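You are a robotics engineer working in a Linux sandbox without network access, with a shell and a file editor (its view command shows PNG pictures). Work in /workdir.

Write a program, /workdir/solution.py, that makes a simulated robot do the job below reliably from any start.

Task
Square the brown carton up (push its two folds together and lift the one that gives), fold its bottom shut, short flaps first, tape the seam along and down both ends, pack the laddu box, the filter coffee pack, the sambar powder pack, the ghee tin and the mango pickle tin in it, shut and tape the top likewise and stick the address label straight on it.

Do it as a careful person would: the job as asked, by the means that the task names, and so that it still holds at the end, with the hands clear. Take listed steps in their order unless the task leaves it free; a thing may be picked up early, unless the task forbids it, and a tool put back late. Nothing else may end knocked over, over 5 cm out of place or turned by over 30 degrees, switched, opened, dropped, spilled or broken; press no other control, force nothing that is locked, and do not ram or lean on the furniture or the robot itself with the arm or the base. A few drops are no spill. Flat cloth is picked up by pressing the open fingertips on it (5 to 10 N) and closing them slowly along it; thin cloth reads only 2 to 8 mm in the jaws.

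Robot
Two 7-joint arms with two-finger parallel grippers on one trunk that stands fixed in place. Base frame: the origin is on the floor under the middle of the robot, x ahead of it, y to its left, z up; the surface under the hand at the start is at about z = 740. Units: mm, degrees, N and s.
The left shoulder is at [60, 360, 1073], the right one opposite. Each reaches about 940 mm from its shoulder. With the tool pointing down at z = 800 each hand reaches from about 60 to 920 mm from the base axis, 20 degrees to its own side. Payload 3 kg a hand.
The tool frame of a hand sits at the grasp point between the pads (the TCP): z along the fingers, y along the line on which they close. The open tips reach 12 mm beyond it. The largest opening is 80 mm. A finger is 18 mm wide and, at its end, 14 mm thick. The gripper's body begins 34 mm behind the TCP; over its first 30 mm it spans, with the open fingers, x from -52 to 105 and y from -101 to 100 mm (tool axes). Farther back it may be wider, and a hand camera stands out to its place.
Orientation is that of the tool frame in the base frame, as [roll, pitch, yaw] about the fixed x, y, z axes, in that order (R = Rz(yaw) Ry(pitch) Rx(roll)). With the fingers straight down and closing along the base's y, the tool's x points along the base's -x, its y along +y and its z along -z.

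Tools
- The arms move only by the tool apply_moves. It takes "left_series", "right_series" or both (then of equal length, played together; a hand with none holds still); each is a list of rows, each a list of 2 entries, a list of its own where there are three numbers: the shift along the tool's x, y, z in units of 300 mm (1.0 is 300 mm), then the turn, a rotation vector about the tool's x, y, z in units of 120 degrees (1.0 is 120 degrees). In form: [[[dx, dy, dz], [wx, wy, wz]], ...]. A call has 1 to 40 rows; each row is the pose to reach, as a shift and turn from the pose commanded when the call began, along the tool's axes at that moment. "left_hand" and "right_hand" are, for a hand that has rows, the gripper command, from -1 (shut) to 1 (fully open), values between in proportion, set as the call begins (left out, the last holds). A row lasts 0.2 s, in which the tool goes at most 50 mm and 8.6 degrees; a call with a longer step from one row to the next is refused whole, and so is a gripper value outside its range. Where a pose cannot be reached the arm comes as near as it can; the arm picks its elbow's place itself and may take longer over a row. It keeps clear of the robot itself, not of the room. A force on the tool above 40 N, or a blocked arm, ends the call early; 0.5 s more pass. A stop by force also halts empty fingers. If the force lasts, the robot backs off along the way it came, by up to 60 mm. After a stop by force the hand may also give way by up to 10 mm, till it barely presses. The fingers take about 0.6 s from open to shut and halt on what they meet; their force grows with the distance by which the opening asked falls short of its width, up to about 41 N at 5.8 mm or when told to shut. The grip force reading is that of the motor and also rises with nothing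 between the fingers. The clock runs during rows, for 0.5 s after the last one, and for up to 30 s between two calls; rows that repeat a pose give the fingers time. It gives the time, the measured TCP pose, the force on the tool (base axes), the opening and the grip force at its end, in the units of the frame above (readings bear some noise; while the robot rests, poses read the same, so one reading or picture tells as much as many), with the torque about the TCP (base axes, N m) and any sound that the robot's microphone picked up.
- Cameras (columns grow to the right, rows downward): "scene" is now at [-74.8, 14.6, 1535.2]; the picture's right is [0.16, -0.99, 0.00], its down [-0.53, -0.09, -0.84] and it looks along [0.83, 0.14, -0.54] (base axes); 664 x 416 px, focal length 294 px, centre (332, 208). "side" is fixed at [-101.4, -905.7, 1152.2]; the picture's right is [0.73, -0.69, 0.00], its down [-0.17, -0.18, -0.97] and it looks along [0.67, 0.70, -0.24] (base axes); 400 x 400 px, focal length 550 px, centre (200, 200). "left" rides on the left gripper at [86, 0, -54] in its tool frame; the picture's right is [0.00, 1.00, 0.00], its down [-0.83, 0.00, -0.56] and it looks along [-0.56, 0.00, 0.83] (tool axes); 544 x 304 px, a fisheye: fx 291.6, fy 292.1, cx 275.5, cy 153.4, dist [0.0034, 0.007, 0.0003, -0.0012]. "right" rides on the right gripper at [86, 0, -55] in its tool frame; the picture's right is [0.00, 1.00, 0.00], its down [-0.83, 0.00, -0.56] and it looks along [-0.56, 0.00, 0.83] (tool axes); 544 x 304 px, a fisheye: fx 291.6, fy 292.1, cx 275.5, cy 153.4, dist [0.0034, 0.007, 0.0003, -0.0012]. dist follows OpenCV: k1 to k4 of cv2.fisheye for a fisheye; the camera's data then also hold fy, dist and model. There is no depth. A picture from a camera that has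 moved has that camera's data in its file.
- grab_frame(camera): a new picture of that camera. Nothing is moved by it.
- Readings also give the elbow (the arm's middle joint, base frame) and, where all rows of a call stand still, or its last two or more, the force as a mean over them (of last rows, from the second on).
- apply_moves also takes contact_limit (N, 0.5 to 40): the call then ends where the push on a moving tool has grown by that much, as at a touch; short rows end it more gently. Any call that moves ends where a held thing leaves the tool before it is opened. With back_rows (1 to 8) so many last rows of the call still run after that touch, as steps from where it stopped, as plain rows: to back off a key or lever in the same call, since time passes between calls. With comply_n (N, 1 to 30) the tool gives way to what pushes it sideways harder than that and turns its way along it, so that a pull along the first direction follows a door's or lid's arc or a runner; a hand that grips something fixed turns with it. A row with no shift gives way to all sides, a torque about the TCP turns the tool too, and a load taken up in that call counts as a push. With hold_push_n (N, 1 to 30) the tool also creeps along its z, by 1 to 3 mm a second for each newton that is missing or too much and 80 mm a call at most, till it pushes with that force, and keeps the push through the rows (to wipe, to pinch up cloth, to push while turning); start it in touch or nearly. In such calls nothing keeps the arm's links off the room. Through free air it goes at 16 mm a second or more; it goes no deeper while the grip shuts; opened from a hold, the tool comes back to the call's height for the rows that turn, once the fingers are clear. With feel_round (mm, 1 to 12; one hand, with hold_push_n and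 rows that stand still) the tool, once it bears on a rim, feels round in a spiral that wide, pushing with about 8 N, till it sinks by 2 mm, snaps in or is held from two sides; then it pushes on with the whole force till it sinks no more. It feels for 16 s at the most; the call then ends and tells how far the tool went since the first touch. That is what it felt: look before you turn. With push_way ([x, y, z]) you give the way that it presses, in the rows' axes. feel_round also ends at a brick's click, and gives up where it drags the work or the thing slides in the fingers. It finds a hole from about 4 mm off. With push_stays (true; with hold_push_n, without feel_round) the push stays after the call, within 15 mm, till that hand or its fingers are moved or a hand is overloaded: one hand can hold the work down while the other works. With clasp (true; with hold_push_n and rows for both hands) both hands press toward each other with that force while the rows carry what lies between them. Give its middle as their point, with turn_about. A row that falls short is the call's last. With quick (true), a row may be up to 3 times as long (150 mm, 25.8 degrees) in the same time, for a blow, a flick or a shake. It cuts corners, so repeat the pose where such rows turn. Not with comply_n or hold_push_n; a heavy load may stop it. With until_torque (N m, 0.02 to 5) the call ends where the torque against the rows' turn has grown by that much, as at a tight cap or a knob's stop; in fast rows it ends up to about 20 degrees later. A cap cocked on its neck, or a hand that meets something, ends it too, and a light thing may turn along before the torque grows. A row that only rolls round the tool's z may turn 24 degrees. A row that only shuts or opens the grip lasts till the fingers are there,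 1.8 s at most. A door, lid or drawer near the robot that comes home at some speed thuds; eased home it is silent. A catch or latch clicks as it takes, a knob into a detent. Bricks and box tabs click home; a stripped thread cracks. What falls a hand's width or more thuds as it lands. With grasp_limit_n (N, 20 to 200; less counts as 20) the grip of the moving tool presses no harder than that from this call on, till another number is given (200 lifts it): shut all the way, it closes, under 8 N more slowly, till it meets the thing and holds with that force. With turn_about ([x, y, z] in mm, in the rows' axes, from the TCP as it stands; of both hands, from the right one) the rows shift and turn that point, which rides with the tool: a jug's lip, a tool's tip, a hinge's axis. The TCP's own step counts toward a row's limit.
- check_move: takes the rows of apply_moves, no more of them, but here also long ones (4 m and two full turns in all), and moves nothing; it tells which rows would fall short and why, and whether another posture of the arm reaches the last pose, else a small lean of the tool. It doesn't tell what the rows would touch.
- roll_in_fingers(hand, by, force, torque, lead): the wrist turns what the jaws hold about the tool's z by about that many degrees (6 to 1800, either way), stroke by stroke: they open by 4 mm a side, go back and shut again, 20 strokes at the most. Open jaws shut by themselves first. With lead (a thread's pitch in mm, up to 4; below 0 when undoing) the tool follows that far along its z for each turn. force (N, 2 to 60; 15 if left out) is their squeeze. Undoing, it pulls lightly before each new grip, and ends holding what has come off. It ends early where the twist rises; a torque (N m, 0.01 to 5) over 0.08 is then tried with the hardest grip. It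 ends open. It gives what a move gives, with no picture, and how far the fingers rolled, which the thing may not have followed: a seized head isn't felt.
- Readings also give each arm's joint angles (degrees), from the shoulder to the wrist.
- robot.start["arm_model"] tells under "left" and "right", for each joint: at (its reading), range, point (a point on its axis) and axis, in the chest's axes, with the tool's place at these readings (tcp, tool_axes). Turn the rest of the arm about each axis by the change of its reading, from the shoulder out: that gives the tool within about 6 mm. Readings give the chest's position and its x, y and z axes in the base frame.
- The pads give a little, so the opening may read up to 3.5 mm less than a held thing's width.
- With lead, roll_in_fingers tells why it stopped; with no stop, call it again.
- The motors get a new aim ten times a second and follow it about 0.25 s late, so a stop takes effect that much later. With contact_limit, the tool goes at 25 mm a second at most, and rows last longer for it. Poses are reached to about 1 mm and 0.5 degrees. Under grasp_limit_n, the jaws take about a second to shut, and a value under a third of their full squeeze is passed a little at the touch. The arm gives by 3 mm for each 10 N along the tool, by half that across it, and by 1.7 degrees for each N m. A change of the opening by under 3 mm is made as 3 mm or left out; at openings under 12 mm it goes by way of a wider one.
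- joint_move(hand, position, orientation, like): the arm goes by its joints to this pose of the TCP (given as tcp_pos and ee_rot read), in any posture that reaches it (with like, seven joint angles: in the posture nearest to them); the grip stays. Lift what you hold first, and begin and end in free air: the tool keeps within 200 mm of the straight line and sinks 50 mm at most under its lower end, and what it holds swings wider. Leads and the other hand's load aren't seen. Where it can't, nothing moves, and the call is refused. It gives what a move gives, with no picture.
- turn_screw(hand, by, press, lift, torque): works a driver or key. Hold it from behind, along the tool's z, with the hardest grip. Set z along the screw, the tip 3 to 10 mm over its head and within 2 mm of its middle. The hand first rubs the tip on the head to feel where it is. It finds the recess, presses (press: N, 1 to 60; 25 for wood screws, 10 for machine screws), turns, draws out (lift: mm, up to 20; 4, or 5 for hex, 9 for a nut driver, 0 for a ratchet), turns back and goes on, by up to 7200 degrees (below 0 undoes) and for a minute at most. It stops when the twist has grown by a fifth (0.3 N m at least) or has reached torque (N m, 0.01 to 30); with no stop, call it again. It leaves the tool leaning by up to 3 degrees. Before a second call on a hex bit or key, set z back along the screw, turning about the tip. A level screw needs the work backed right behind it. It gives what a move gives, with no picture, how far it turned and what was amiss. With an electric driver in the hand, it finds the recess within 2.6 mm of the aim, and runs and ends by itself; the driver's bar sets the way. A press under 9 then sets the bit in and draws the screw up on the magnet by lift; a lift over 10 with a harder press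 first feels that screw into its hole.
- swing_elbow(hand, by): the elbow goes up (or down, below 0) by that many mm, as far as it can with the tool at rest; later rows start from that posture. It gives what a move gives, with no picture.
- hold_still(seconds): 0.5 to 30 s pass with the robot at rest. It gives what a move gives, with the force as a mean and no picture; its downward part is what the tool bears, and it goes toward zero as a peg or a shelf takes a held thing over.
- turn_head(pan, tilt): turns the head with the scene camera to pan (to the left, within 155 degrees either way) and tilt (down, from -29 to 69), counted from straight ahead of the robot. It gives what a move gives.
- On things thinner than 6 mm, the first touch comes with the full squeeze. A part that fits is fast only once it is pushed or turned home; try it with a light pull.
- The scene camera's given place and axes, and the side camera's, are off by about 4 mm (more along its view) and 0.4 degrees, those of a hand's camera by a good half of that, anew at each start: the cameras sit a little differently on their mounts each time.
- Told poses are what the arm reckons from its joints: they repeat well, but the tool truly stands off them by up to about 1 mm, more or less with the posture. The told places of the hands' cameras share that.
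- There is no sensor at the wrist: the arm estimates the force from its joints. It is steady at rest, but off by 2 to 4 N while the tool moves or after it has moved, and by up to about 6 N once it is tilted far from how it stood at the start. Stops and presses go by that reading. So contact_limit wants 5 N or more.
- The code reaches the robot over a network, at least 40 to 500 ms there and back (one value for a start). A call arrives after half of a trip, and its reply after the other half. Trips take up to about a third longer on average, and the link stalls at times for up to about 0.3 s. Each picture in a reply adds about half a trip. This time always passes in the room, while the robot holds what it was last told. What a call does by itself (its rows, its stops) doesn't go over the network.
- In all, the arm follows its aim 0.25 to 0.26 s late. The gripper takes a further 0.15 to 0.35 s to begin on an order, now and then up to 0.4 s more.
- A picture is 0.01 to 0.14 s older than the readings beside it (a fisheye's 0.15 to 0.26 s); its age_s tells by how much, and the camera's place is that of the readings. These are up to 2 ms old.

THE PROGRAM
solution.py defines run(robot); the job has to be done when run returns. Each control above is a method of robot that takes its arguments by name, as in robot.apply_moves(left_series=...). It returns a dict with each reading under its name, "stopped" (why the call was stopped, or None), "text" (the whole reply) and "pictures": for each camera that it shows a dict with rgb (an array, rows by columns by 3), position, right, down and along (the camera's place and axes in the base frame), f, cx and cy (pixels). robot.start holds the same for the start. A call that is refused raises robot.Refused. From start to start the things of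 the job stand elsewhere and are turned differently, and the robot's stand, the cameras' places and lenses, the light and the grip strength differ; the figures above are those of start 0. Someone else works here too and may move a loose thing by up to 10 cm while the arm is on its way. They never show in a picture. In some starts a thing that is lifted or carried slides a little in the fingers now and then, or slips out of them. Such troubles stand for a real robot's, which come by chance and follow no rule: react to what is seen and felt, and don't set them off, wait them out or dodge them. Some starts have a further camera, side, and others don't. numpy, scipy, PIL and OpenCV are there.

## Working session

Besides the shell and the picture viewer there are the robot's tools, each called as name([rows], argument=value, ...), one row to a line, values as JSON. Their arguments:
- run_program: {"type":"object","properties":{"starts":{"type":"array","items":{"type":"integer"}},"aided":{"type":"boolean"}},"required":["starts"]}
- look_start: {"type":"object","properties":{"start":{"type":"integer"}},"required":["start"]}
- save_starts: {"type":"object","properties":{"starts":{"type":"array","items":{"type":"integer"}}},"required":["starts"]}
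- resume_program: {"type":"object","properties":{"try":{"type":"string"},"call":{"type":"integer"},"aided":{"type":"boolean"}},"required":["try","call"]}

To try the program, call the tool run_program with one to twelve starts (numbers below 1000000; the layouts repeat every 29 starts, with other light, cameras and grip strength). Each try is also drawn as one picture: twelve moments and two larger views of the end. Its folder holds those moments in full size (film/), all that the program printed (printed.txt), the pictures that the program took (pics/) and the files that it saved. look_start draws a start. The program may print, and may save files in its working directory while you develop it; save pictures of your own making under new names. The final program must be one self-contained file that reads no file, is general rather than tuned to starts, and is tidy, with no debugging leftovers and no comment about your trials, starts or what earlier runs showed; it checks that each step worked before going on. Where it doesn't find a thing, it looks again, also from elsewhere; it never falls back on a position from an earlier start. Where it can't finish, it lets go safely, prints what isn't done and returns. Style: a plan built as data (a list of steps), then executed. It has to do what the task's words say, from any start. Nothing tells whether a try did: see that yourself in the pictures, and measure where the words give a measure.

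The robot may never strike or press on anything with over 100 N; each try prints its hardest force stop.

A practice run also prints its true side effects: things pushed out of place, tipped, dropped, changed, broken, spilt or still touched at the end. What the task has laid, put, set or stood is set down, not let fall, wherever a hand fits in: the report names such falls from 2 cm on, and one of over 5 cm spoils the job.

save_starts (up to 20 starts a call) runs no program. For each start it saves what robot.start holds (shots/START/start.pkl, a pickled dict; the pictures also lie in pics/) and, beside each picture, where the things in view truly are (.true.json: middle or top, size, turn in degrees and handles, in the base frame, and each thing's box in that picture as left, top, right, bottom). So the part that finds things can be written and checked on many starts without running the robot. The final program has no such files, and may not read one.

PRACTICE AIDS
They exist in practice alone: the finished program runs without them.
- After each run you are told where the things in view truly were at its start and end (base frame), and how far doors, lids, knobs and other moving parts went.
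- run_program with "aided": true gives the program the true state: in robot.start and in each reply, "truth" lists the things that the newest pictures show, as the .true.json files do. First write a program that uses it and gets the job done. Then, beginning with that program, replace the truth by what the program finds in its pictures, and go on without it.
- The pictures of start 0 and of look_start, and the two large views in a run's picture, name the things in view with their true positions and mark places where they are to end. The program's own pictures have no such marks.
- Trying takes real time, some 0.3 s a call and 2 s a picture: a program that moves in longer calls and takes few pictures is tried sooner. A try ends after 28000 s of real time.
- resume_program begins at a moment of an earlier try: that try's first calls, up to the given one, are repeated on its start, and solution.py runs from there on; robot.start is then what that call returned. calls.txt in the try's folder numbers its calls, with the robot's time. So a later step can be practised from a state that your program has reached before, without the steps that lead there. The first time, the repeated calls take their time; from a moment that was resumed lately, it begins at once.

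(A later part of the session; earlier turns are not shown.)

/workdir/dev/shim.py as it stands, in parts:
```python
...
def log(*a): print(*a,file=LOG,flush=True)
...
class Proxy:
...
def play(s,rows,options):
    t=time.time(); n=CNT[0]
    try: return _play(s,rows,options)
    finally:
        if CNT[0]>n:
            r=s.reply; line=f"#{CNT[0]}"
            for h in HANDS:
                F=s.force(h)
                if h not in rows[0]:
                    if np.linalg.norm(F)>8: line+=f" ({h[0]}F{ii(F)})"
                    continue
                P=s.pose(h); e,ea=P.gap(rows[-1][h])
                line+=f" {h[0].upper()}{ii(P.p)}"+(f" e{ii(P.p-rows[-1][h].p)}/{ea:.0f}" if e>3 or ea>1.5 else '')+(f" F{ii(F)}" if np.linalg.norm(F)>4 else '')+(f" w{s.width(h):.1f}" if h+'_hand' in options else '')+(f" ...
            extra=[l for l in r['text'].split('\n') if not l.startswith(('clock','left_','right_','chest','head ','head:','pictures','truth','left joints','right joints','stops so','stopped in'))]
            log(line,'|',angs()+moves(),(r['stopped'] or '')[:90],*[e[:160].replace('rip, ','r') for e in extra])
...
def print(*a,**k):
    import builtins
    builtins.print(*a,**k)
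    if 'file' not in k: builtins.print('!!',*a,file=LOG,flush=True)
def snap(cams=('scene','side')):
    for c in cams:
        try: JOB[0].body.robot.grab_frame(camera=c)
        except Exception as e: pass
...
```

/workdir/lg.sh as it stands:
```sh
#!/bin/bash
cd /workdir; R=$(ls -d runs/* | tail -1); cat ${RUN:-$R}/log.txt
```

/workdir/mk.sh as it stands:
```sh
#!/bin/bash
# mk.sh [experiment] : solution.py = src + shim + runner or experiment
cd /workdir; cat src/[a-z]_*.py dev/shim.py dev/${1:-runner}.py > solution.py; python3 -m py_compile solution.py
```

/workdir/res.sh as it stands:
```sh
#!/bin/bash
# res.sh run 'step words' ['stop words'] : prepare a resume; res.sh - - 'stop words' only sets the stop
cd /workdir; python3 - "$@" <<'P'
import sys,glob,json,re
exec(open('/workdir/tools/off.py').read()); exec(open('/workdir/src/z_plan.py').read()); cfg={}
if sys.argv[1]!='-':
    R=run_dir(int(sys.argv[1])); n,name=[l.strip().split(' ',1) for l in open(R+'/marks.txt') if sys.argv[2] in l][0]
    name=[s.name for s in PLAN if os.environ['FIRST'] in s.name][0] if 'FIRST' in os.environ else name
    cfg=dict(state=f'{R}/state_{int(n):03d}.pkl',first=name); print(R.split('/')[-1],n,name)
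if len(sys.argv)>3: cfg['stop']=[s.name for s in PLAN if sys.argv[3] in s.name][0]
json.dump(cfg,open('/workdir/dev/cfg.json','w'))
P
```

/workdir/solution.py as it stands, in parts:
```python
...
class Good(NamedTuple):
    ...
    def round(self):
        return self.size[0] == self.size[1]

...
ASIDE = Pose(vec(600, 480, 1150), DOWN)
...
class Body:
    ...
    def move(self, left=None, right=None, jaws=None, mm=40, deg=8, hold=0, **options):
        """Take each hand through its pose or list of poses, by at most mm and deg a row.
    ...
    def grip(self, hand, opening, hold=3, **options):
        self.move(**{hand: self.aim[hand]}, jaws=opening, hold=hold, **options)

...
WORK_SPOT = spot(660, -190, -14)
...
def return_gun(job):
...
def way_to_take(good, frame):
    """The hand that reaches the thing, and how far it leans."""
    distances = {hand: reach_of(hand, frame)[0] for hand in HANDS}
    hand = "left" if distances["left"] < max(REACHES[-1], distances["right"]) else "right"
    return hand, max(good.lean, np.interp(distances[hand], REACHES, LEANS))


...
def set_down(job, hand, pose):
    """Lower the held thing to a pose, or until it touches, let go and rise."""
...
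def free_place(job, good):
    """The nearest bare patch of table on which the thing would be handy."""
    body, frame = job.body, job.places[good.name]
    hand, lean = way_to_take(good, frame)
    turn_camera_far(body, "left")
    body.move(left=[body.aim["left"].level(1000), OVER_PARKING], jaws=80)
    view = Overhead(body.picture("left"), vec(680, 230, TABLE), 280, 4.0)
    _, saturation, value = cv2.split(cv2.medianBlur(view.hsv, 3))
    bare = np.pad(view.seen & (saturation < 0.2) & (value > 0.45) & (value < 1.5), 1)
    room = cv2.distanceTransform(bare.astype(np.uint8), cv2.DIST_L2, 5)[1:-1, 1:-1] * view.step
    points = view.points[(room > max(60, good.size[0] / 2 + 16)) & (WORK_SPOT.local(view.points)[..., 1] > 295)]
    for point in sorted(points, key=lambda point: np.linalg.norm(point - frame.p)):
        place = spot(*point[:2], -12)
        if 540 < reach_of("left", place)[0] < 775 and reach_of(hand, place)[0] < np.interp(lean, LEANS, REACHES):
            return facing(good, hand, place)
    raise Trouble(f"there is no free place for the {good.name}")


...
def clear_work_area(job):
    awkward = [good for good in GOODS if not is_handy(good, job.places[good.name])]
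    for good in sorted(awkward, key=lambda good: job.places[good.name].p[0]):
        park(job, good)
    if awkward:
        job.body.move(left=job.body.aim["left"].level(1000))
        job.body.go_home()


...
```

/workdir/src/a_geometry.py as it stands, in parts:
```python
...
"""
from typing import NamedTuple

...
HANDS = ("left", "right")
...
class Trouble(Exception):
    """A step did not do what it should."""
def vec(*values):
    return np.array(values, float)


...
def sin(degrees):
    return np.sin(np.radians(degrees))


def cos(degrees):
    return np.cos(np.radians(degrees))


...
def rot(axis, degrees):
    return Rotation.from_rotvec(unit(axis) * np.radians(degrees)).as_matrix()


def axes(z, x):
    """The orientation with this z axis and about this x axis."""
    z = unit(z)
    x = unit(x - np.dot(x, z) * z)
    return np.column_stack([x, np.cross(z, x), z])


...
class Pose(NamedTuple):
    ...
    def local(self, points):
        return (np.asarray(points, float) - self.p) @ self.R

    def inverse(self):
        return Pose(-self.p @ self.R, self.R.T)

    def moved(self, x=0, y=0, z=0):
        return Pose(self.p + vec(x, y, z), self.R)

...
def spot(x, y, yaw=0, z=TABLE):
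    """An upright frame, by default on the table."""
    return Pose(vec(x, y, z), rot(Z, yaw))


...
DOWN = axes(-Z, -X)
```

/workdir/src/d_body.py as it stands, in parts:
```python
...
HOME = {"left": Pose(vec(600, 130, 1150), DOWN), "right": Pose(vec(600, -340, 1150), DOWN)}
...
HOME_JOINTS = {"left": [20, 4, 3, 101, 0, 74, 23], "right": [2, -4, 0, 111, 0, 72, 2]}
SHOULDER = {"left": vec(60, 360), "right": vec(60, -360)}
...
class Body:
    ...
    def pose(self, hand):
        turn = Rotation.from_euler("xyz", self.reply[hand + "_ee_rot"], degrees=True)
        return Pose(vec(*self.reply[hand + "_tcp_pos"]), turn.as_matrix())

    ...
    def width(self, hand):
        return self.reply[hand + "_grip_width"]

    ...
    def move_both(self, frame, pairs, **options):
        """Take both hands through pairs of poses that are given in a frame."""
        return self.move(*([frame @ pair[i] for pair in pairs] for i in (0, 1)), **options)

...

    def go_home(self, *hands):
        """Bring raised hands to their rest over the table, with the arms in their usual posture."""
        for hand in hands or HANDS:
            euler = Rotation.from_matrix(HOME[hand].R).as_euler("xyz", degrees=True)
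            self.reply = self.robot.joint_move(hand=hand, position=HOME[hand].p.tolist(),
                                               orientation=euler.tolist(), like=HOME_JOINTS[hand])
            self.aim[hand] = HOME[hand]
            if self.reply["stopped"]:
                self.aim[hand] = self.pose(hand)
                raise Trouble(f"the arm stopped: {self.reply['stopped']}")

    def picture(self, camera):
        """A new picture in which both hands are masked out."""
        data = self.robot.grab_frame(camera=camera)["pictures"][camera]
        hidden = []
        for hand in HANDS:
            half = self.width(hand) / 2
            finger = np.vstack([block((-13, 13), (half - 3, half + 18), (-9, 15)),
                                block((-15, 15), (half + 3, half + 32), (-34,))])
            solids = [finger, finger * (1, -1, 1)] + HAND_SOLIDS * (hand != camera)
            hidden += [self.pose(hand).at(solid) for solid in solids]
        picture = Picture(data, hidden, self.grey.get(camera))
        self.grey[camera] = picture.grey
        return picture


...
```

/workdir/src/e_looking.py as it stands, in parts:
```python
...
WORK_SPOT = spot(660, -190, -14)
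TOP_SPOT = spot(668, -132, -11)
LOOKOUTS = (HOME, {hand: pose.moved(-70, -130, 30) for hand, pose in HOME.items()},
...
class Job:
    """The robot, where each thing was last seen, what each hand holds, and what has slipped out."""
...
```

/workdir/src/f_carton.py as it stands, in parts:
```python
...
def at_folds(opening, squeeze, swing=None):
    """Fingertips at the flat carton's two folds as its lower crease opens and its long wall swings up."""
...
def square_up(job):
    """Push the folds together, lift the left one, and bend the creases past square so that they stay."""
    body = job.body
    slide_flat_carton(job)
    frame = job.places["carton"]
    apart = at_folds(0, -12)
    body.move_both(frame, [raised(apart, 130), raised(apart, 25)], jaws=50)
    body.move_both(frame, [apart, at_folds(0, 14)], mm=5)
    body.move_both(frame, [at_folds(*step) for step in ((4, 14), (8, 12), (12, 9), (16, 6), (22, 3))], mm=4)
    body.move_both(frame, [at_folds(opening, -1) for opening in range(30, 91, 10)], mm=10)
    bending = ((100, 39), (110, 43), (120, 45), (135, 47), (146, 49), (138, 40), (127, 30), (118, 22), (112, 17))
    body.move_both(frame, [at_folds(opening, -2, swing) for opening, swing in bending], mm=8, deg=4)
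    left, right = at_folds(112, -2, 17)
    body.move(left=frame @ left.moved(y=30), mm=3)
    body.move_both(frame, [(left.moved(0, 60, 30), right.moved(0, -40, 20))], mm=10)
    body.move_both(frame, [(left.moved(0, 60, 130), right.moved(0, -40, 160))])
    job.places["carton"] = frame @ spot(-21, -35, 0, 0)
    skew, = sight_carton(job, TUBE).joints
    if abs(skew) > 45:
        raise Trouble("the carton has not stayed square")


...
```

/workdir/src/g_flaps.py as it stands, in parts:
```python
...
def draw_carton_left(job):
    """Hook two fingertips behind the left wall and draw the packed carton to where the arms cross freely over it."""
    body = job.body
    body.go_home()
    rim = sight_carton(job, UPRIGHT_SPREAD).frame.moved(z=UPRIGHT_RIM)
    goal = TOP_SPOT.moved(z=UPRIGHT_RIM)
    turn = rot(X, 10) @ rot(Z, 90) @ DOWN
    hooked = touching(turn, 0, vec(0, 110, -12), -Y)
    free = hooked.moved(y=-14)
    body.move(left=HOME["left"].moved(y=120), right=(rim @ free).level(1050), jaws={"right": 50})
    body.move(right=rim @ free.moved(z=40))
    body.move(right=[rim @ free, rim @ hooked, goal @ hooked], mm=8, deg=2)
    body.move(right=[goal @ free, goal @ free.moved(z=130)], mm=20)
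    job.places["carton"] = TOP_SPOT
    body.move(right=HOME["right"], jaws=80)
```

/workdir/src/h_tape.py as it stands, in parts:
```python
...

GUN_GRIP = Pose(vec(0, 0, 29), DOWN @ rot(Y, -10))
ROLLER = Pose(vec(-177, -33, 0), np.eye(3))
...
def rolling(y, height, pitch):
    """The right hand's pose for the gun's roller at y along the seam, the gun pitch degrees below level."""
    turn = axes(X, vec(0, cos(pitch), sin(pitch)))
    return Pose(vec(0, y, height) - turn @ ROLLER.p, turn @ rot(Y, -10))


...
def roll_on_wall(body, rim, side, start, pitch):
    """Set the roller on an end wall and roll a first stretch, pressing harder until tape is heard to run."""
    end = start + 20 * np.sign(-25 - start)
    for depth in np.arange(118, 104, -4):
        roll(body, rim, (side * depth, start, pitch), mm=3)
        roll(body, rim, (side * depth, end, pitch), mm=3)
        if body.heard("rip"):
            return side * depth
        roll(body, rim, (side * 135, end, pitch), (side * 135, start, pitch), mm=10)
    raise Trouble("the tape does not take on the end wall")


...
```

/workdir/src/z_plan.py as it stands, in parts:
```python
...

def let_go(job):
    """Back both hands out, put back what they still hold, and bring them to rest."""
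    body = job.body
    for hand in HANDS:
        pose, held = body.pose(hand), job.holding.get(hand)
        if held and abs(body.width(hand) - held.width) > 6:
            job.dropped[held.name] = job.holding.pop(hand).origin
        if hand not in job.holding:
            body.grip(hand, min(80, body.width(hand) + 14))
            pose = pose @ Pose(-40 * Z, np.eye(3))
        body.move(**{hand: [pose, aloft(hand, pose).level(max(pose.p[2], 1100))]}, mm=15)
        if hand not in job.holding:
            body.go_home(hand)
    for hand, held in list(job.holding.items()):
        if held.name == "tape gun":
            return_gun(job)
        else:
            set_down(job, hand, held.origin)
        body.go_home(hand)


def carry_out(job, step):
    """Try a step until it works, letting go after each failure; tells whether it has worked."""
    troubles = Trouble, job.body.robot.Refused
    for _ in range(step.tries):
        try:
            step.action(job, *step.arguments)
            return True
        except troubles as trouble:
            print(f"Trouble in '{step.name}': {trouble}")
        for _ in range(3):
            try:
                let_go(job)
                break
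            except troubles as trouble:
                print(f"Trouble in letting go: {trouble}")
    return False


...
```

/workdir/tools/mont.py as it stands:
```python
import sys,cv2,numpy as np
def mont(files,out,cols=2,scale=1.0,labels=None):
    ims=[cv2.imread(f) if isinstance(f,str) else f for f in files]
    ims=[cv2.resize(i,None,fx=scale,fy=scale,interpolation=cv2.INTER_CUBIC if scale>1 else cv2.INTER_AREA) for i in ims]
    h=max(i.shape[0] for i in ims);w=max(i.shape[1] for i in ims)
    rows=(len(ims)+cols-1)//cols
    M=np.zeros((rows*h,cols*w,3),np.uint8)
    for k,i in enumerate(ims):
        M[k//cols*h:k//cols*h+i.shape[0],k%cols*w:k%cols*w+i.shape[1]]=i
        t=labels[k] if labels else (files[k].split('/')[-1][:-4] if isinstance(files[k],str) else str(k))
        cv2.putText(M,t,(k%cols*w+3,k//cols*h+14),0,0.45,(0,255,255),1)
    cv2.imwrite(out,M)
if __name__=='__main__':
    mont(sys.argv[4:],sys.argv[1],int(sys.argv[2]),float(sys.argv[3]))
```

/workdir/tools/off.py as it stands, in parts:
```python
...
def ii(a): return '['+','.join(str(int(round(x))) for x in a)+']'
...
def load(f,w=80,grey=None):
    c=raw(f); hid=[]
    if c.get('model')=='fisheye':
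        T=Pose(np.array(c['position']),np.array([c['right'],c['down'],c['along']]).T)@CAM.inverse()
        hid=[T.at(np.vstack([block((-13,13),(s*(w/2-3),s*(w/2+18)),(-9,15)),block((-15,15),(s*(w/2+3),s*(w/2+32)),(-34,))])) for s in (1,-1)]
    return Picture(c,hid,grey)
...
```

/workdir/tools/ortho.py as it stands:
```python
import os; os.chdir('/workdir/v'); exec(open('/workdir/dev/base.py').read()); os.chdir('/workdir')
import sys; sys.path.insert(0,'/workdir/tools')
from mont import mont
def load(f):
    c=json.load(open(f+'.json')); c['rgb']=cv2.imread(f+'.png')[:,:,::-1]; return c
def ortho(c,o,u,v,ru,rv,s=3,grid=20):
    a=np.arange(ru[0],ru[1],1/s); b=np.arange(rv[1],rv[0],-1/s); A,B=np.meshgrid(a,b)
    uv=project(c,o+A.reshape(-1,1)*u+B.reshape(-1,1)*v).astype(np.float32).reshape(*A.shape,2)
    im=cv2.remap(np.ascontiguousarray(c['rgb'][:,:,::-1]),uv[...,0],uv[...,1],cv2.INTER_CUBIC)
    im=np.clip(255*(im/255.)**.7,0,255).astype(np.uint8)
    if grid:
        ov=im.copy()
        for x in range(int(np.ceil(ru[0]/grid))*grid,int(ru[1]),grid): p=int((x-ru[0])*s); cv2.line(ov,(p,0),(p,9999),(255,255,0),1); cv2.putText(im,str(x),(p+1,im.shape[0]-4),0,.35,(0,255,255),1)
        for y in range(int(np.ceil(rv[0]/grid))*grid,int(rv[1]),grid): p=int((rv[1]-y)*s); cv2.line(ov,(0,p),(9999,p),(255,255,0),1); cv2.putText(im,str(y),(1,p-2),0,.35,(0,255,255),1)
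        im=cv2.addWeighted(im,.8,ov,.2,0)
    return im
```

View /workdir/v/m.png

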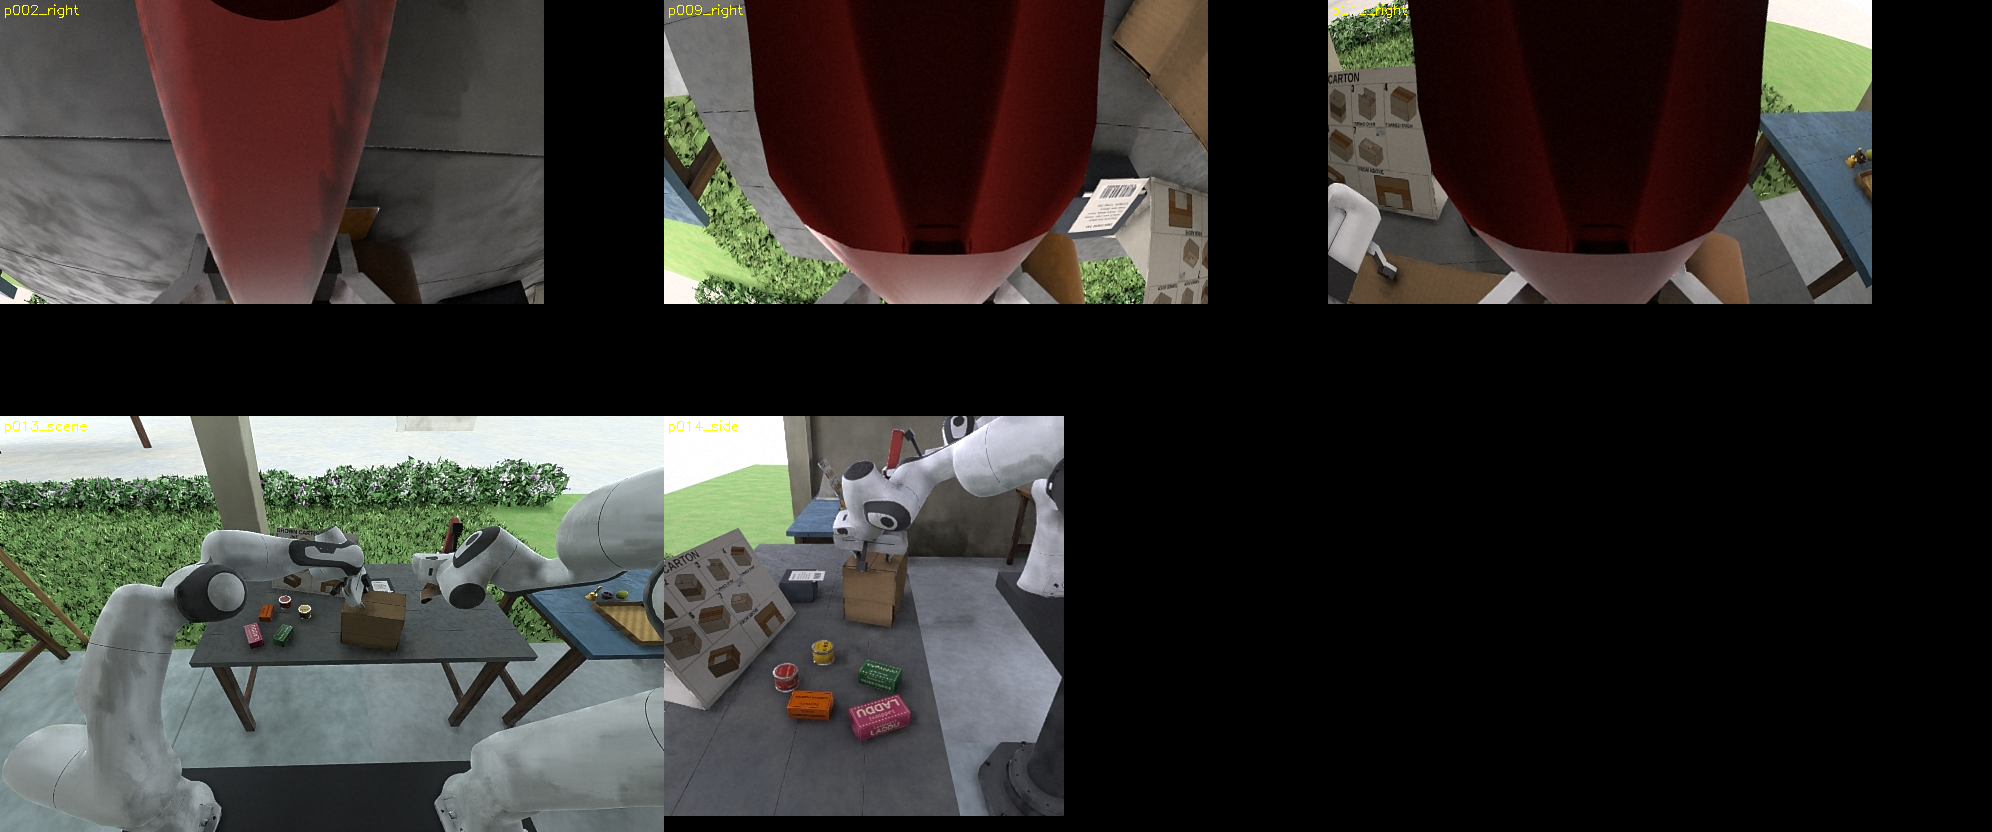

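```bash
cd /workdir && cat tools/k.py | head -60; sed -n '/tape the top/,/stick the label/p' runs/066_start0/log.txt | cut -c1-150 | sed -n 15,30p
```

```text
exec(open('/workdir/tools/ortho.py').read())
import pickle
st=pickle.load(open('/workdir/shots/19/start.pkl','rb'))
ARM={h:Arm(st,h) for h in('left','right')}
def follow(h,poses,q=None,show=True):
    a=ARM[h]; q=a.at if q is None else q; cur=a.fk(q)[:2]; worst=0
    for P in poses:
        k=int(max(np.linalg.norm(P[0]-cur[0])/40,ang(P[1],cur[1])/10))+1; w=0
        for j in range(k):
            q,e=a.ik(lerp(cur,P,(j+1)/k),q,14); w=max(w,e)
        q,e=a.ik(P,q,30)
        cur=P; worst=max(worst,e)
        if show: print(h,ii(P[0]),'z',np.round(P[1][:,2],2).tolist(),'q',ii(q),f'e={e:.0f} way={w:.0f}')
    return q,worst
def allsol(h,P,n=30):
    a=ARM[h]; rng=np.random.default_rng(0); out=[]
    for i in range(n):
        q,e=a.ik(P,rng.uniform(a.lim[:,0]*.6,a.lim[:,1]*.8),60)
        if e<2 and not any(np.abs(q-o).max()<15 for o in out): out.append(q)
    return [ii(q) for q in out]
#287 L[601,479,1150] | C[753,-148,792]-12  
#288 R[709,12,1005] F[-7,3,6] | C[753,-148,792]-12 lw=87 red[700,-24,992]-103t90  heard: rrrrrrip
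#289 R[721,67,1002] F[-5,1,5] | C[753,-148,792]-12 lw=87 red[712,31,990]-103t90  heard: rrip
#290 R[740,154,915] F[-6,3,-3] | C[753,-148,792]-12 lw=87 red[730,116,921]-102t90 
#291 L[689,-78,878] w0.0 R[740,153,915] F[-6,2,-3] w22.0 | C[753,-148,792]-12 lw=87 
#292 L[690,-78,858] e[0,0,8]/0 F[-6,6,17] R[740,153,916] F[-7,2,-1] | C[753,-148,792]-12 lw=87 
#293 (lF[-3,1,16]) R[736,142,917] e[0,5,2]/1 F[-4,10,-2] | C[753,-150,792]-13 lw=87 red[727,104,923]-102t90  heard: rip
#294 (lF[-3,1,16]) R[736,142,897] e[-1,4,2]/1 F[-5,10,0] | C[753,-150,792]-13 lw=87 red[726,104,903]-102t90  heard: rip
#295 (lF[-3,1,16]) R[740,154,878] F[-6,1,-3] | C[753,-150,792]-13 lw=87 red[731,116,884]-103t90  heard: rip
#296 L[560,400,1231] | C[753,-150,792]-12 lw=87 
#297 R[722,73,977] F[-6,0,-2] | C[753,-150,792]-12 lw=87 red[716,54,943]-104t90  heard: snap
#298 R[630,-347,1192] F[-5,3,-2] | C[753,-150,792]-12  red[625,-366,1158]-100t90 
#299 R[748,-543,795] | C[753,-150,792]-12  red[780,-518,795]12 
#300 R[748,-543,768] | C[753,-150,792]-12  red[780,-518,769]12 stopped in row 7 (right hand): the force on the tool changed by as much as was asked; t
#301 R[748,-543,768] w49.9 | C[753,-150,792]-12  
#302 R[749,-543,1018] | C[753,-150,792]-12  
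```

```bash
cd /workdir && cat > /tmp/t.py <<'P'
import subprocess
K={}; exec(open('/workdir/tools/k.py').read(),K)
exec(open('/workdir/tools/off.py').read())
a=K['ARM']['right']
def rollp(y,h,pitch,lean):
    turn=axes(X,vec(0,cos(pitch),sin(pitch))); return Pose(vec(0,y,h)-turn@ROLLER.p,turn@rot(Y,-lean))
for name,rim in (('top',spot(676,-134,-12,843)),('top2',spot(668,-150,-12,843)),('bot',spot(662,-181,-13,916.5))):
  for lean in (10,14,18.5):
    out=[]
    for h in (-8,-45):
      for dy in range(0,120,10):
        P=rim@rollp(134,h,16,lean); P=P.moved(y=dy); q,e=a.ik((P.p,P.R),np.array([46.,68,6,55,-103,74,-130]),60)
        if dy==0: q0=q
        if e>1: break
      out.append((dy,ii(q0)))
    print(name,lean,out)
P
python3 /tmp/t.py
```

```text
top 10 [(30, '[49,70,-2,52,-97,71,-132]'), (20, '[50,76,-2,46,-97,71,-131]')]
top 14 [(20, '[50,74,-1,44,-93,74,-136]'), (10, '[50,82,-2,36,-92,74,-137]')]
top 18.5 [(0, '[53,86,-13,27,-75,76,-146]'), (0, '[54,86,-15,29,-74,75,-142]')]
top2 10 [(60, '[49,65,-1,61,-99,72,-128]'), (50, '[49,70,-2,57,-99,72,-126]')]
top2 14 [(40, '[49,67,-1,56,-95,74,-131]'), (30, '[49,73,-1,51,-94,74,-130]')]
top2 18.5 [(30, '[50,72,-1,48,-90,78,-136]'), (20, '[50,78,-1,41,-90,78,-136]')]
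bot 10 [(100, '[46,51,0,74,-100,72,-128]'), (90, '[47,55,0,72,-101,72,-126]')]
bot 14 [(80, '[47,54,1,70,-96,75,-131]'), (80, '[47,57,0,68,-96,75,-129]')]
bot 18.5 [(70, '[47,56,1,65,-92,78,-134]'), (60, '[48,60,0,63,-92,78,-132]')]
```

```bash
cd /workdir && cat > tools/ed.py <<'P'
def sub(p,a,b):
    p='/workdir/'+p; s=open(p).read(); assert s.count(a)>=1,(p,a); open(p,'w').write(s.replace(a,b))
def between(p,a,b,new):
    p='/workdir/'+p; s=open(p).read(); i=s.index(a); j=s.index(b,i) if b else len(s); open(p,'w').write(s[:i]+new+s[j:])
P
python3 - <<'P'
exec(open('/workdir/tools/ed.py').read())
sub('src/h_tape.py','GUN_GRIP = Pose(vec(0, 0, 29), DOWN @ rot(Y, -10))','GUN_LEAN = rot(Y, -18.5)  # the handle then rests against the hand, so that the gun cannot sag\nGUN_GRIP = Pose(vec(0, 0, 29), DOWN @ GUN_LEAN)')
sub('src/h_tape.py','turn @ rot(Y, -10))','turn @ GUN_LEAN)')
sub('src/e_looking.py','spot(668, -132, -11)','spot(668, -135, -2)')
sub('src/g_flaps.py','jaws={"right": 50}','jaws={"right": 70}')
sub('dev/shim.py','''f" w{s.width(h):.1f}" if''','''f" w{s.width(h):.1f}"+(f" g{r[h+'_gripper_force']:.0f}" if options.get(h+'_hand')==-1 else '') if''')
between('src/d_body.py','    def go_home','    def picture','''    def go_home(self, *hands):
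        """Bring raised hands to their rest over the table, with the arms in their usual posture."""
        for hand in sorted(hands or HANDS, key=lambda hand: -self.aim[hand].p[1] * SHOULDER[hand][1] ** -1)[::-1]:
            euler = Rotation.from_matrix(HOME[hand].R).as_euler("xyz", degrees=True)
            self.reply = self.robot.joint_move(hand=hand, position=HOME[hand].p.tolist(),
                                               orientation=euler.tolist(), like=HOME_JOINTS[hand])
            self.aim[hand] = HOME[hand]
            if self.reply["stopped"]:
                self.aim[hand] = self.pose(hand)
                raise Trouble(f"the arm stopped: {self.reply['stopped']}")

''')
sub('src/d_body.py','''key=lambda hand: -self.aim[hand].p[1] * SHOULDER[hand][1] ** -1)[::-1]:''','''key=lambda hand: (self.aim[hand].p - HOME[hand].p)[1] / SHOULDER[hand][1]):''')
sub('src/d_body.py','''"""Bring raised hands to their rest over the table, with the arms in their usual posture."""''','''"""Bring raised hands to their rest and their usual posture, first the one that reaches farther across."""''')
P
./mk.sh; ./res.sh 66 'tape the bottom' 'turn the carton' 2>&1; python3 - <<'P'
import json; c=json.load(open('/workdir/dev/cfg.json')); print(c)
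P
sed -i 's/R=run_dir(int(sys.argv\[1\]))/R=run_dir(sys.argv[1])/' res.sh; sed -i "s|^def run_dir.*|def run_dir(n=None):\n    if n is None: return sorted(glob.glob('/workdir/runs/*'))[-1]\n    a,_,b=str(n).partition(':'); return sorted(glob.glob(f'/workdir/runs/{int(a):03d}_start'+(b or '*')))[-1]|" tools/off.py; ./res.sh 66:3 'tape the bottom' 'turn the carton'
```

```text
Traceback (most recent call last):
  File "<stdin>", line 4, in <module>
IndexError: list index out of range
{}
066_start3 75 tape the bottom
```

resume_program(try="066_start3", call=75, aided=true)

```text
start 3: the program ran to its end; ended at 313 s after 45 calls; force stops 0; side effects: none; picture: runs/068_start3/film.png
truly, at the start (base frame, mm): brown carton middle [735.0, -113.0, 742.0], turned -123.0 degrees; laddu box middle [655.0, 303.0, 757.0], turned 23.0 degrees; brown carton inside top [698.0, -88.0, 818.0], turned -123.0 degrees; filter coffee pack middle [652.0, 180.0, 758.0], turned -22.0 degrees; sambar powder pack middle [797.0, 273.0, 755.0], turned -3.0 degrees; ghee tin middle [795.0, 98.0, 760.0], turned -91.0 degrees; mango pickle tin middle [866.0, 195.0, 760.0], turned -87.0 degrees; address label middle [897.0, -261.0, 815.0], turned -88.0 degrees; brown carton back wall middle [653.0, -238.0, 751.0], turned to 178.0 degrees (shut 90.0, open 0.0); brown carton back bottom flap middle [579.0, -190.0, 751.0], turned to 0.0 degrees (shut 90.0, open 0.0); brown carton right bottom flap middle [563.0, -221.0, 744.0], turned to -0.0 degrees (shut 90.0, open 0.0); brown carton back top flap middle [727.0, -287.0, 751.0], turned to 0.0 degrees (shut 90.0, open 0.0); brown carton front bottom flap middle [661.0, -64.0, 742.0], turned to 0.0 degrees (shut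 90.0, open 0.0); brown carton left bottom flap middle [683.0, -37.0, 748.0], turned to 0.0 degrees (shut 90.0, open 0.0); brown carton left wall middle [754.0, -83.0, 748.0], turned to 2.0 degrees (shut 90.0, open 0.0); brown carton front top flap middle [809.0, -161.0, 742.0], turned to 0.0 degrees (shut 90.0, open 0.0)
truly, at the end (base frame, mm): brown carton middle [587.0, -165.0, 866.0], turned -103.0 degrees; laddu box middle [655.0, 303.0, 757.0], turned 23.0 degrees; brown carton inside top [662.0, -183.0, 911.0], turned -103.0 degrees; filter coffee pack middle [652.0, 180.0, 758.0], turned -22.0 degrees; sambar powder pack middle [797.0, 273.0, 755.0], turned -3.0 degrees; ghee tin middle [795.0, 98.0, 760.0], turned -91.0 degrees; mango pickle tin middle [866.0, 195.0, 760.0], turned -87.0 degrees; address label middle [897.0, -261.0, 815.0], turned -88.0 degrees; brown carton right bottom flap middle [646.0, -258.0, 913.0], turned to 90.0 degrees (shut 90.0, open 0.0); brown carton front bottom flap middle [624.0, -174.0, 917.0], turned to 90.3 degrees (shut 90.0, open 0.0); brown carton right wall middle [636.0, -294.0, 866.0], turned to 87.7 degrees (shut 90.0, open 0.0); brown carton back bottom flap middle [698.0, -197.0, 917.0], turned to 90.3 degrees (shut 90.0, open 0.0); brown carton left bottom flap middle [677.0, -113.0, 913.0], turned to 90.0 degrees (shut 90.0, open 0.0); brown carton back wall middle [735.0, -206.0, 866.0], turned to 92.3 degrees (shut 90.0, open 0.0); brown carton left wall middle [687.0, -77.0, 866.0], turned to 87.7 degrees (shut 90.0, open 0.0); brown carton right top flap middle [636.0, -294.0, 782.0], turned to -0.0 degrees (shut 90.0, open 0.0)
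truly, parts that move: brown carton back wall turns from 90 (shut) to 0 (open) degrees: 178 at the start, 64.1 to 178 on the way, 92.3 at the end; brown carton back bottom flap turns from 90 (shut) to 0 (open) degrees: 0 at the start, 0 to 90.3 on the way, 90.3 at the end; brown carton right bottom flap turns from 90 (shut) to 0 (open) degrees: -0 at the start, -0 to 118.1 on the way, 90 at the end; brown carton back top flap turns from 90 (shut) to 0 (open) degrees: 0 at the start, -1.4 to 4.8 on the way, 0.6 at the end; brown carton front bottom flap turns from 90 (shut) to 0 (open) degrees: 0 at the start, 0 to 90.3 on the way, 90.3 at the end; brown carton left bottom flap turns from 90 (shut) to 0 (open) degrees: 0 at the start, 0 to 113.6 on the way, 90 at the end; brown carton left wall turns from 90 (shut) to 0 (open) degrees: 2 at the start, 2 to 115.9 on the way, 87.7 at the end; brown carton front top flap turns from 90 (shut) to 0 (open) degrees: 0 at the start, 0 to 4.7 on the way, 1.1 at the end
```

```bash
cd /workdir && ./lg.sh | cut -c1-190 | head -60
```

```text
=== tape the bottom @75 t=181 real=210
#76 (lF[2,-1,17]) R[619,-250,1119] | C[585,-164,866]-13 lw=88 
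#78 (lF[2,2,18]) R[681,-484,971] | C[585,-164,866]-13 lw=88 
#80 (lF[2,1,18]) R[711,-491,804] w50.1 | C[585,-164,866]-13 lw=88 
#81 (lF[2,1,18]) R[712,-491,770] | C[585,-164,866]-13 lw=88 
#82 (lF[2,1,18]) R[712,-491,769] w21.9 g22 | C[585,-164,866]-13 lw=88 
#83 (lF[2,2,18]) R[711,-491,969] F[1,-1,-6] | C[585,-164,866]-13 lw=88 red[746,-472,969]3 
#84 (lF[2,0,18]) R[680,-420,1080] | C[585,-164,866]-13 lw=88 red[715,-414,1062]-8t50 
#85 (lF[2,1,18]) R[609,-366,1132] F[0,-2,-5] | C[585,-164,866]-13 lw=88 red[604,-386,1097]-108t90 
#86 (lF[2,1,18]) R[616,-337,1051] F[2,-2,-6] | C[585,-164,866]-13 lw=88 red[611,-357,1016]-106t90 
#87 (lF[2,1,18]) R[622,-317,1050] F[1,-6,-7] | C[585,-164,866]-13 lw=88 red[617,-338,1016]-105t90 
#88 (lF[2,1,18]) R[622,-317,1070] F[0,-6,-6] | C[585,-164,866]-13 lw=88 red[617,-337,1036]-106t90 
#89 (lF[3,1,18]) R[618,-332,1051] F[1,-2,-4] | C[585,-164,866]-13 lw=88 red[613,-352,1016]-106t90 
#90 (lF[3,1,18]) R[624,-314,1051] F[0,-6,-5] | C[585,-164,866]-13 lw=88 red[618,-335,1017]-107t90  heard: rip
#91 (lF[2,1,18]) R[623,-313,1070] F[0,-5,-6] | C[585,-164,866]-13 lw=88 red[617,-334,1036]-108t90  heard: rip
#92 (lF[2,1,18]) R[637,-259,1112] e[0,1,4]/0 F[1,-3,2] | C[585,-164,866]-13 lw=88 red[632,-279,1076]-105t90  heard: rrrip
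#93 L[670,-134,956] | C[585,-164,866]-13 lw=88 
#94 L[600,480,1150] | C[586,-164,866]-13 lw=88 
#95 R[694,-38,1077] F[0,-3,2] | C[588,-164,866]-13 lw=88 red[685,-76,1064]-105t89  heard: rrrrrrip
#96 R[708,16,1074] | C[588,-164,866]-13 lw=88 red[698,-22,1062]-105t90  heard: rrip
#97 R[731,102,989] F[2,-2,-3] | C[588,-165,866]-13 lw=88 red[721,63,995]-105t90 
#98 L[671,-129,951] w0.0 g18 R[731,101,989] F[1,-1,-5] w21.9 g22 | C[588,-165,866]-13 lw=88 
#99 L[671,-128,931] e[1,0,9]/0 F[1,2,16] R[730,101,989] F[1,-1,-5] | C[588,-165,866]-13 lw=88 
#100 (lF[1,1,16]) R[725,90,990] e[-1,4,1]/1 F[5,6,-4] | C[588,-166,866]-13 lw=88 red[715,50,994]-105t90  heard: rip
#101 (lF[1,1,16]) R[726,88,970] F[3,4,-4] | C[588,-166,866]-13 lw=88 red[715,49,973]-106t90  heard: rrip
#102 (lF[1,1,16]) R[730,102,952] F[1,-2,-4] | C[588,-166,866]-13 lw=88 red[720,64,956]-106t90 
#103 L[560,400,1230] | C[587,-165,866]-13 lw=88 
#104 R[710,22,1050] F[-1,-2,-6] | C[587,-165,866]-13 lw=88 red[704,2,1015]-116t89  heard: snap
#105 R[602,-394,1266] F[1,0,-5] | C[587,-165,866]-13  red[597,-414,1230]-116t89 
#106 R[712,-492,794] F[0,-1,-4] | C[587,-165,866]-13  red[748,-472,793]3 
#107 R[712,-492,770] e[0,0,4]/0 | C[587,-165,866]-13  red[748,-472,769]3 stopped in row 7 (right hand): the force on the tool changed by as much as was asked; the 
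#108 R[712,-492,770] w50.1 | C[587,-165,866]-13  
#109 R[712,-491,1018] | C[587,-165,866]-13  
#110 Jr [-5,-4,6,111,1,73,2] 
#111 Jl [12,4,12,101,-1,74,24] 
#112 L[618,-54,1106] R[618,-313,1106] | C[587,-165,866]-13 lw=88 
#115 L[698,-14,967] w79.8 R[616,-362,966] w80.1 | C[587,-165,866]-13 lw=88 
#118 L[600,130,1150] R[600,-340,1150] | C[587,-165,866]-13 lw=88 
   tape [43 44 53 46 40 42 47 47 44 42 35 25 24 22 24]
   tape [81 79 75 79 77 75 78]
   tape [88 98 89 90 90 89 97]
=== turn the carton upright @118 t=312 real=407
```

```bash
cd /workdir && sed -i 's/np.arange(118, 104, -4)/range(116, 103, -4)/' src/h_tape.py && cat > dev/x8.py <<'P'
def run(robot):
    job=Job(Proxy(robot)); JOB[0]=job; b=job.body
    left,right=at_folds(90,-1)
    frame=b.aim['right']@right.inverse(); frame=spot(*frame.p[:2],frame.yaw); log(frame.p,frame.yaw)
    for opening,swing in ((100,39),(110,43),(120,45),(127,46),(135,47),(139,48),(143,48.5),(146,49)):
        try: b.move_both(frame,[at_folds(opening,-2,swing)],mm=8,deg=4)
        except Trouble as e: log(e); break
        log('    ',opening,ii(b.reply['left_elbow']),ii(b.reply['right_elbow']),ii(b.reply['left_joint angles']),ii(b.reply['right_joint angles']))
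        if opening in(127,139): snap()
    snap()
P
./mk.sh x8
```

```text
(no output)
```

resume_program(try="066_start4", call=77, aided=true)

```text
start 4: the program ran to its end; ended at 142 s after 14 calls; force stops 0; side effects: parcel is still touched; parcel right is still touched; parcel back is still touched; parcel left is still touched; picture: runs/069_start4/film.png
truly, at the start (base frame, mm): brown carton middle [671.0, -128.0, 742.0], turned -88.0 degrees; laddu box middle [702.0, 211.0, 757.0], turned -15.0 degrees; brown carton inside top [627.0, -130.0, 818.0], turned -88.0 degrees; filter coffee pack middle [702.0, 62.0, 758.0], turned 18.0 degrees; sambar powder pack middle [827.0, 226.0, 755.0], turned -6.0 degrees; ghee tin middle [804.0, 50.0, 760.0], turned -96.0 degrees; mango pickle tin middle [881.0, 113.0, 760.0], turned -80.0 degrees; address label middle [963.0, -311.0, 815.0], turned -118.0 degrees; brown carton back bottom flap middle [588.0, -281.0, 751.0], turned to 0.0 degrees (shut 90.0, open 0.0); brown carton back wall middle [676.0, -278.0, 751.0], turned to 178.0 degrees (shut 90.0, open 0.0); brown carton front bottom flap middle [583.0, -131.0, 742.0], turned to 0.0 degrees (shut 90.0, open 0.0); brown carton left wall middle [670.0, -93.0, 748.0], turned to 2.0 degrees (shut 90.0, open 0.0); brown carton left bottom flap middle [585.0, -96.0, 748.0], turned to 0.0 degrees (shut 90.0, open 0.0); brown carton back top flap middle [765.0, -275.0, 751.0], turned to 0.0 degrees (shut 90.0, open 0.0); brown carton left top flap middle [755.0, -90.0, 748.0], turned to 0.0 degrees (shut 90.0, open 0.0); brown carton front top flap middle [760.0, -125.0, 742.0], turned to 0.0 degrees (shut 90.0, open 0.0)
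truly, at the end (base frame, mm): brown carton middle [658.0, -214.0, 827.0], turned -97.0 degrees; laddu box middle [702.0, 211.0, 757.0], turned -15.0 degrees; brown carton inside top [606.0, -267.0, 875.0], turned -97.0 degrees; filter coffee pack middle [745.0, 298.0, 758.0], turned -12.0 degrees; sambar powder pack middle [827.0, 226.0, 755.0], turned -6.0 degrees; ghee tin middle [727.0, 98.0, 760.0], turned -96.0 degrees; mango pickle tin middle [644.0, 122.0, 760.0], turned -85.0 degrees; address label middle [963.0, -311.0, 815.0], turned -118.0 degrees; brown carton left wall middle [666.0, -153.0, 989.0], turned to 135.0 degrees (shut 90.0, open 0.0); brown carton right wall middle [647.0, -293.0, 817.0], turned to 135.0 degrees (shut 90.0, open 0.0); brown carton back wall middle [655.0, -233.0, 978.0], turned to 45.0 degrees (shut 90.0, open 0.0); brown carton left bottom flap middle [581.0, -142.0, 989.0], turned to 0.0 degrees (shut 90.0, open 0.0); brown carton left top flap middle [750.0, -165.0, 989.0], turned to 0.0 degrees (shut 90.0, open 0.0); brown carton right bottom flap middle [563.0, -282.0, 816.0], turned to -0.0 degrees (shut 90.0, open 0.0); brown carton right top flap middle [732.0, -304.0, 816.0], turned to -0.0 degrees (shut 90.0, open 0.0); brown carton back bottom flap middle [567.0, -221.0, 978.0], turned to 0.0 degrees (shut 90.0, open 0.0)
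truly, parts that move: brown carton back bottom flap turns from 90 (shut) to 0 (open) degrees: 0 at the start, 0 to 0 on the way, 0 at the end; brown carton back wall turns from 90 (shut) to 0 (open) degrees: 178 at the start, 45 to 178 on the way, 45 at the end; brown carton front bottom flap turns from 90 (shut) to 0 (open) degrees: 0 at the start, 0 to 0 on the way, 0 at the end; brown carton left wall turns from 90 (shut) to 0 (open) degrees: 2 at the start, 2 to 135 on the way, 135 at the end; brown carton left bottom flap turns from 90 (shut) to 0 (open) degrees: 0 at the start, 0 to 0 on the way, 0 at the end; brown carton back top flap turns from 90 (shut) to 0 (open) degrees: 0 at the start, 0 to 0 on the way, 0 at the end; brown carton left top flap turns from 90 (shut) to 0 (open) degrees: 0 at the start, 0 to 0 on the way, 0 at the end; brown carton front top flap turns from 90 (shut) to 0 (open) degrees: 0 at the start, 0 to 0 on the way, 0 at the end
```

```bash
cd /workdir && ./lg.sh | cut -c1-220; R=$(ls -d runs/* | tail -1); ls $R | grep png; python3 tools/mont.py v/m.png 3 0.9 $R/p*scene.png $R/p*side.png
```

```text
[ 680.  -159.5  740. ] -6.692328089443174
#1 L[663,-121,888] R[632,-385,884] | C[652,-219,812]-7t39 lw=102 
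     100 [333,253,1216] [243,-376,1343] [14,51,29,80,1,42,-67] [-6,20,2,122,13,38,-98]
#2 L[663,-131,900] R[634,-371,890] F[3,-3,3] | C[652,-224,818]-7t43 lw=113 
     110 [337,262,1216] [241,-377,1344] [11,52,33,81,4,39,-70] [-7,19,4,122,19,39,-102]
#3 L[662,-137,904] R[637,-351,896] F[2,-2,3] | C[651,-227,820]-7t46 lw=124 
     120 [346,280,1209] [240,-374,1345] [6,54,39,83,9,35,-76] [-7,19,5,122,21,40,-101]
#4 L[661,-140,906] R[638,-335,900] F[2,-4,2] | C[650,-229,822]-7t48 lw=131 
     127 [353,294,1200] [238,-371,1346] [2,56,44,85,13,33,-81] [-6,19,6,122,22,40,-101]
#7 L[663,-139,908] e[2,5,0]/0 F[2,11,1] R[641,-322,902] e[1,-5,0]/0 F[2,-9,1] | C[653,-226,824]-7t49 lw=135 
     135 [360,308,1191] [240,-369,1346] [-2,59,49,86,15,31,-86] [-6,19,7,121,22,40,-100]
#8 L[665,-137,912] e[5,10,1]/0 F[2,20,2] R[642,-319,901] e[0,-10,0]/1 F[0,-21,2] | C[654,-221,826]-7t50 lw=135 
     139 [360,309,1192] [240,-369,1345] [-2,58,49,85,15,32,-86] [-6,19,7,121,23,40,-100]
#11 L[667,-133,913] e[7,15,1]/0 F[3,28,3] q[-2,58,49,85,15,32,-86] R[644,-315,901] e[1,-15,0]/1 F[-1,-30,1] q[-6,19,8,121,23,40,-100] | C[656,-217,826]-7t51 lw=135 
     143 [360,310,1193] [242,-368,1344] [-2,58,49,85,15,32,-86] [-6,19,8,121,23,40,-100]
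#12 L[668,-132,915] e[9,18,2]/0 F[2,35,3] q[-2,58,49,85,15,33,-86] R[645,-313,900] e[2,-20,0]/1 F[-1,-39,3] q[-6,20,8,121,24,40,-100] | C[658,-214,827]-7t51 lw=135 
     146 [360,311,1193] [243,-369,1343] [-2,58,49,85,15,33,-86] [-6,20,8,121,24,40,-100]
film.png
p005_scene.png
p006_side.png
p009_scene.png
p010_side.png
p013_scene.png
p014_side.png
```

View /workdir/v/m.png

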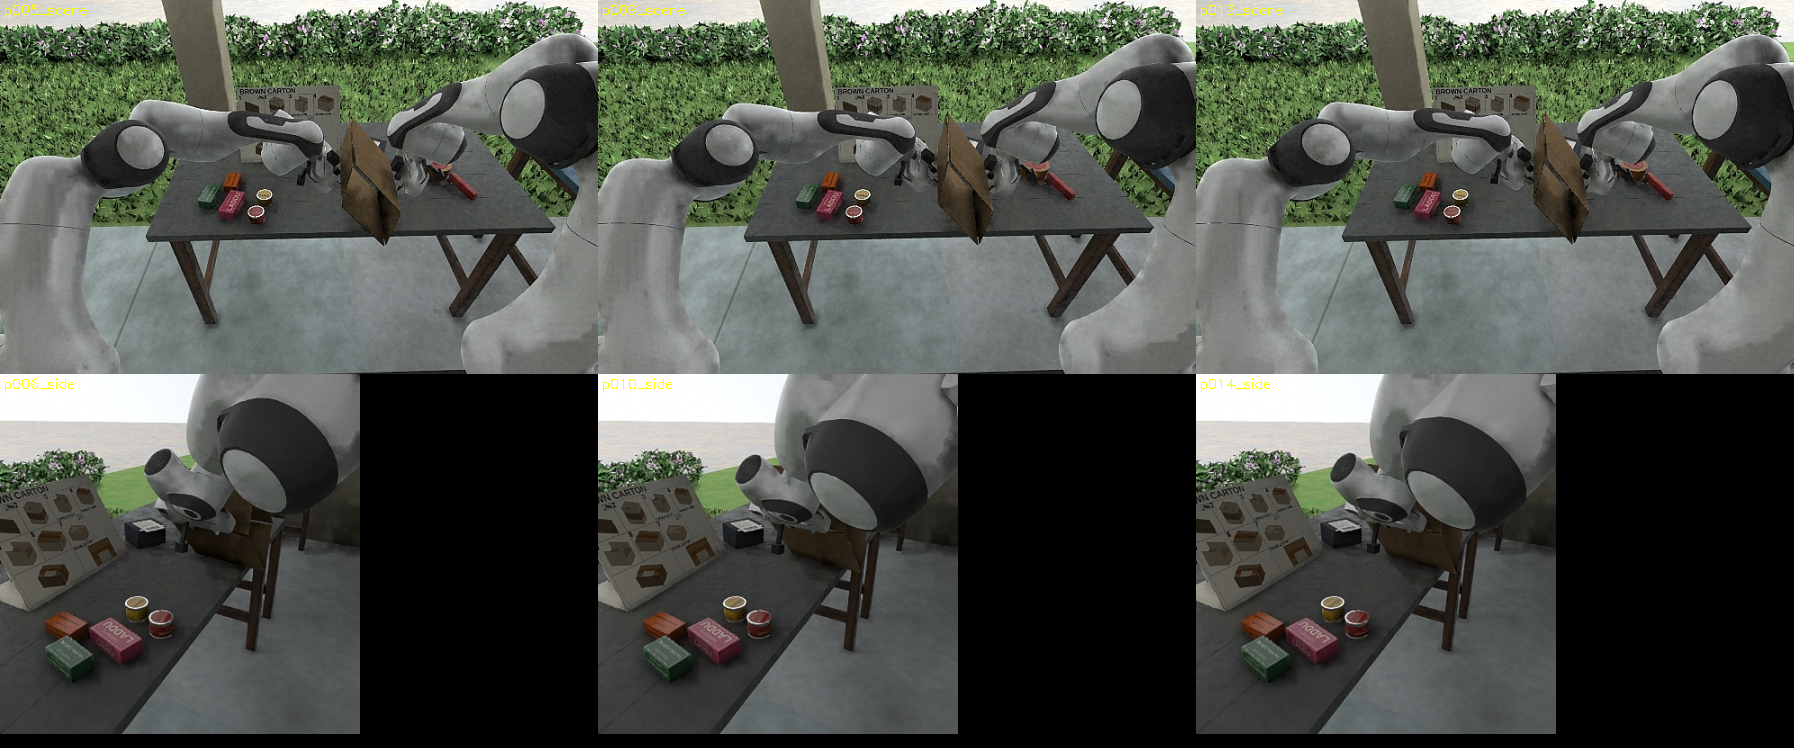

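```bash
cd /workdir && python3 - <<'P'
exec(open('/workdir/tools/ed.py').read())
sub('src/f_carton.py','(135, 47), (146, 49), (138, 40), (127, 30)','(128, 46), (136, 47), (136, 46), (133, 40), (127, 30)')
sub('src/f_carton.py','abs(skew) > 45','abs(skew) > 65')
between('src/i_goods.py','    bare = np.pad(','    for point in sorted','''    bare = (view.seen & (saturation < 0.2) & (value > 0.45) & (value < 1.5)).astype(np.uint8)
    footprint = np.ones((round((good.size[1] + 64) / view.step), round((good.size[0] + 28) / view.step)))
    roomy = cv2.erode(bare, footprint, borderValue=0) > 0
    points = view.points[roomy & (WORK_SPOT.local(view.points)[..., 1] > 285)]
''')
sub('src/i_goods.py','key=lambda good: job.places[good.name].p[0]):','key=lambda good: way_to_take(good, job.places[good.name])[0] == "left"):')
between('src/z_plan.py','def let_go','def carry_out','''def let_go(job):
    """Back both hands out, put back what they still hold, and bring them to rest."""
    body = job.body
    for hand in HANDS:
        pose, held = body.pose(hand), job.holding.get(hand)
        if held and abs(body.width(hand) - held.width) > 6:
            job.dropped[held.name] = job.holding.pop(hand).origin
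        with suppress(Trouble):
            if hand not in job.holding and pose.p[2] < 1050:
                body.grip(hand, min(80, body.width(hand) + 14))
                body.move(**{hand: pose @ Pose(-40 * Z, np.eye(3))}, mm=15)
        with suppress(Trouble):
            rise = 90 if hand in job.holding else max(0, 1050 - body.aim[hand].p[2])
            body.move(**{hand: body.aim[hand].moved(z=rise)}, mm=15)
    if job.holding and "left" not in job.holding:
        body.move(left=Pose(ASIDE.p, body.aim["left"].R))
    for hand, held in list(job.holding.items()):
        if held.name == "tape gun":
            return_gun(job)
        else:
            set_down(job, hand, held.origin)
    body.go_home()


''')
sub('src/a_geometry.py','from typing import','from contextlib import suppress\nfrom typing import')
P
grep -n "see" runs/066_start3/log.txt | head -3; grep -n "def recognise" -A8 dev/shim.py | cut -c1-200; ./mk.sh; grep -n "def recognise\|^def note\|^def run" solution.py
```

```text
278:def recognise(pictures, shape, guess=None):
1272:def run(robot):
1337:def note(*a): log('  ',*a)
1365:def run(robot):
```

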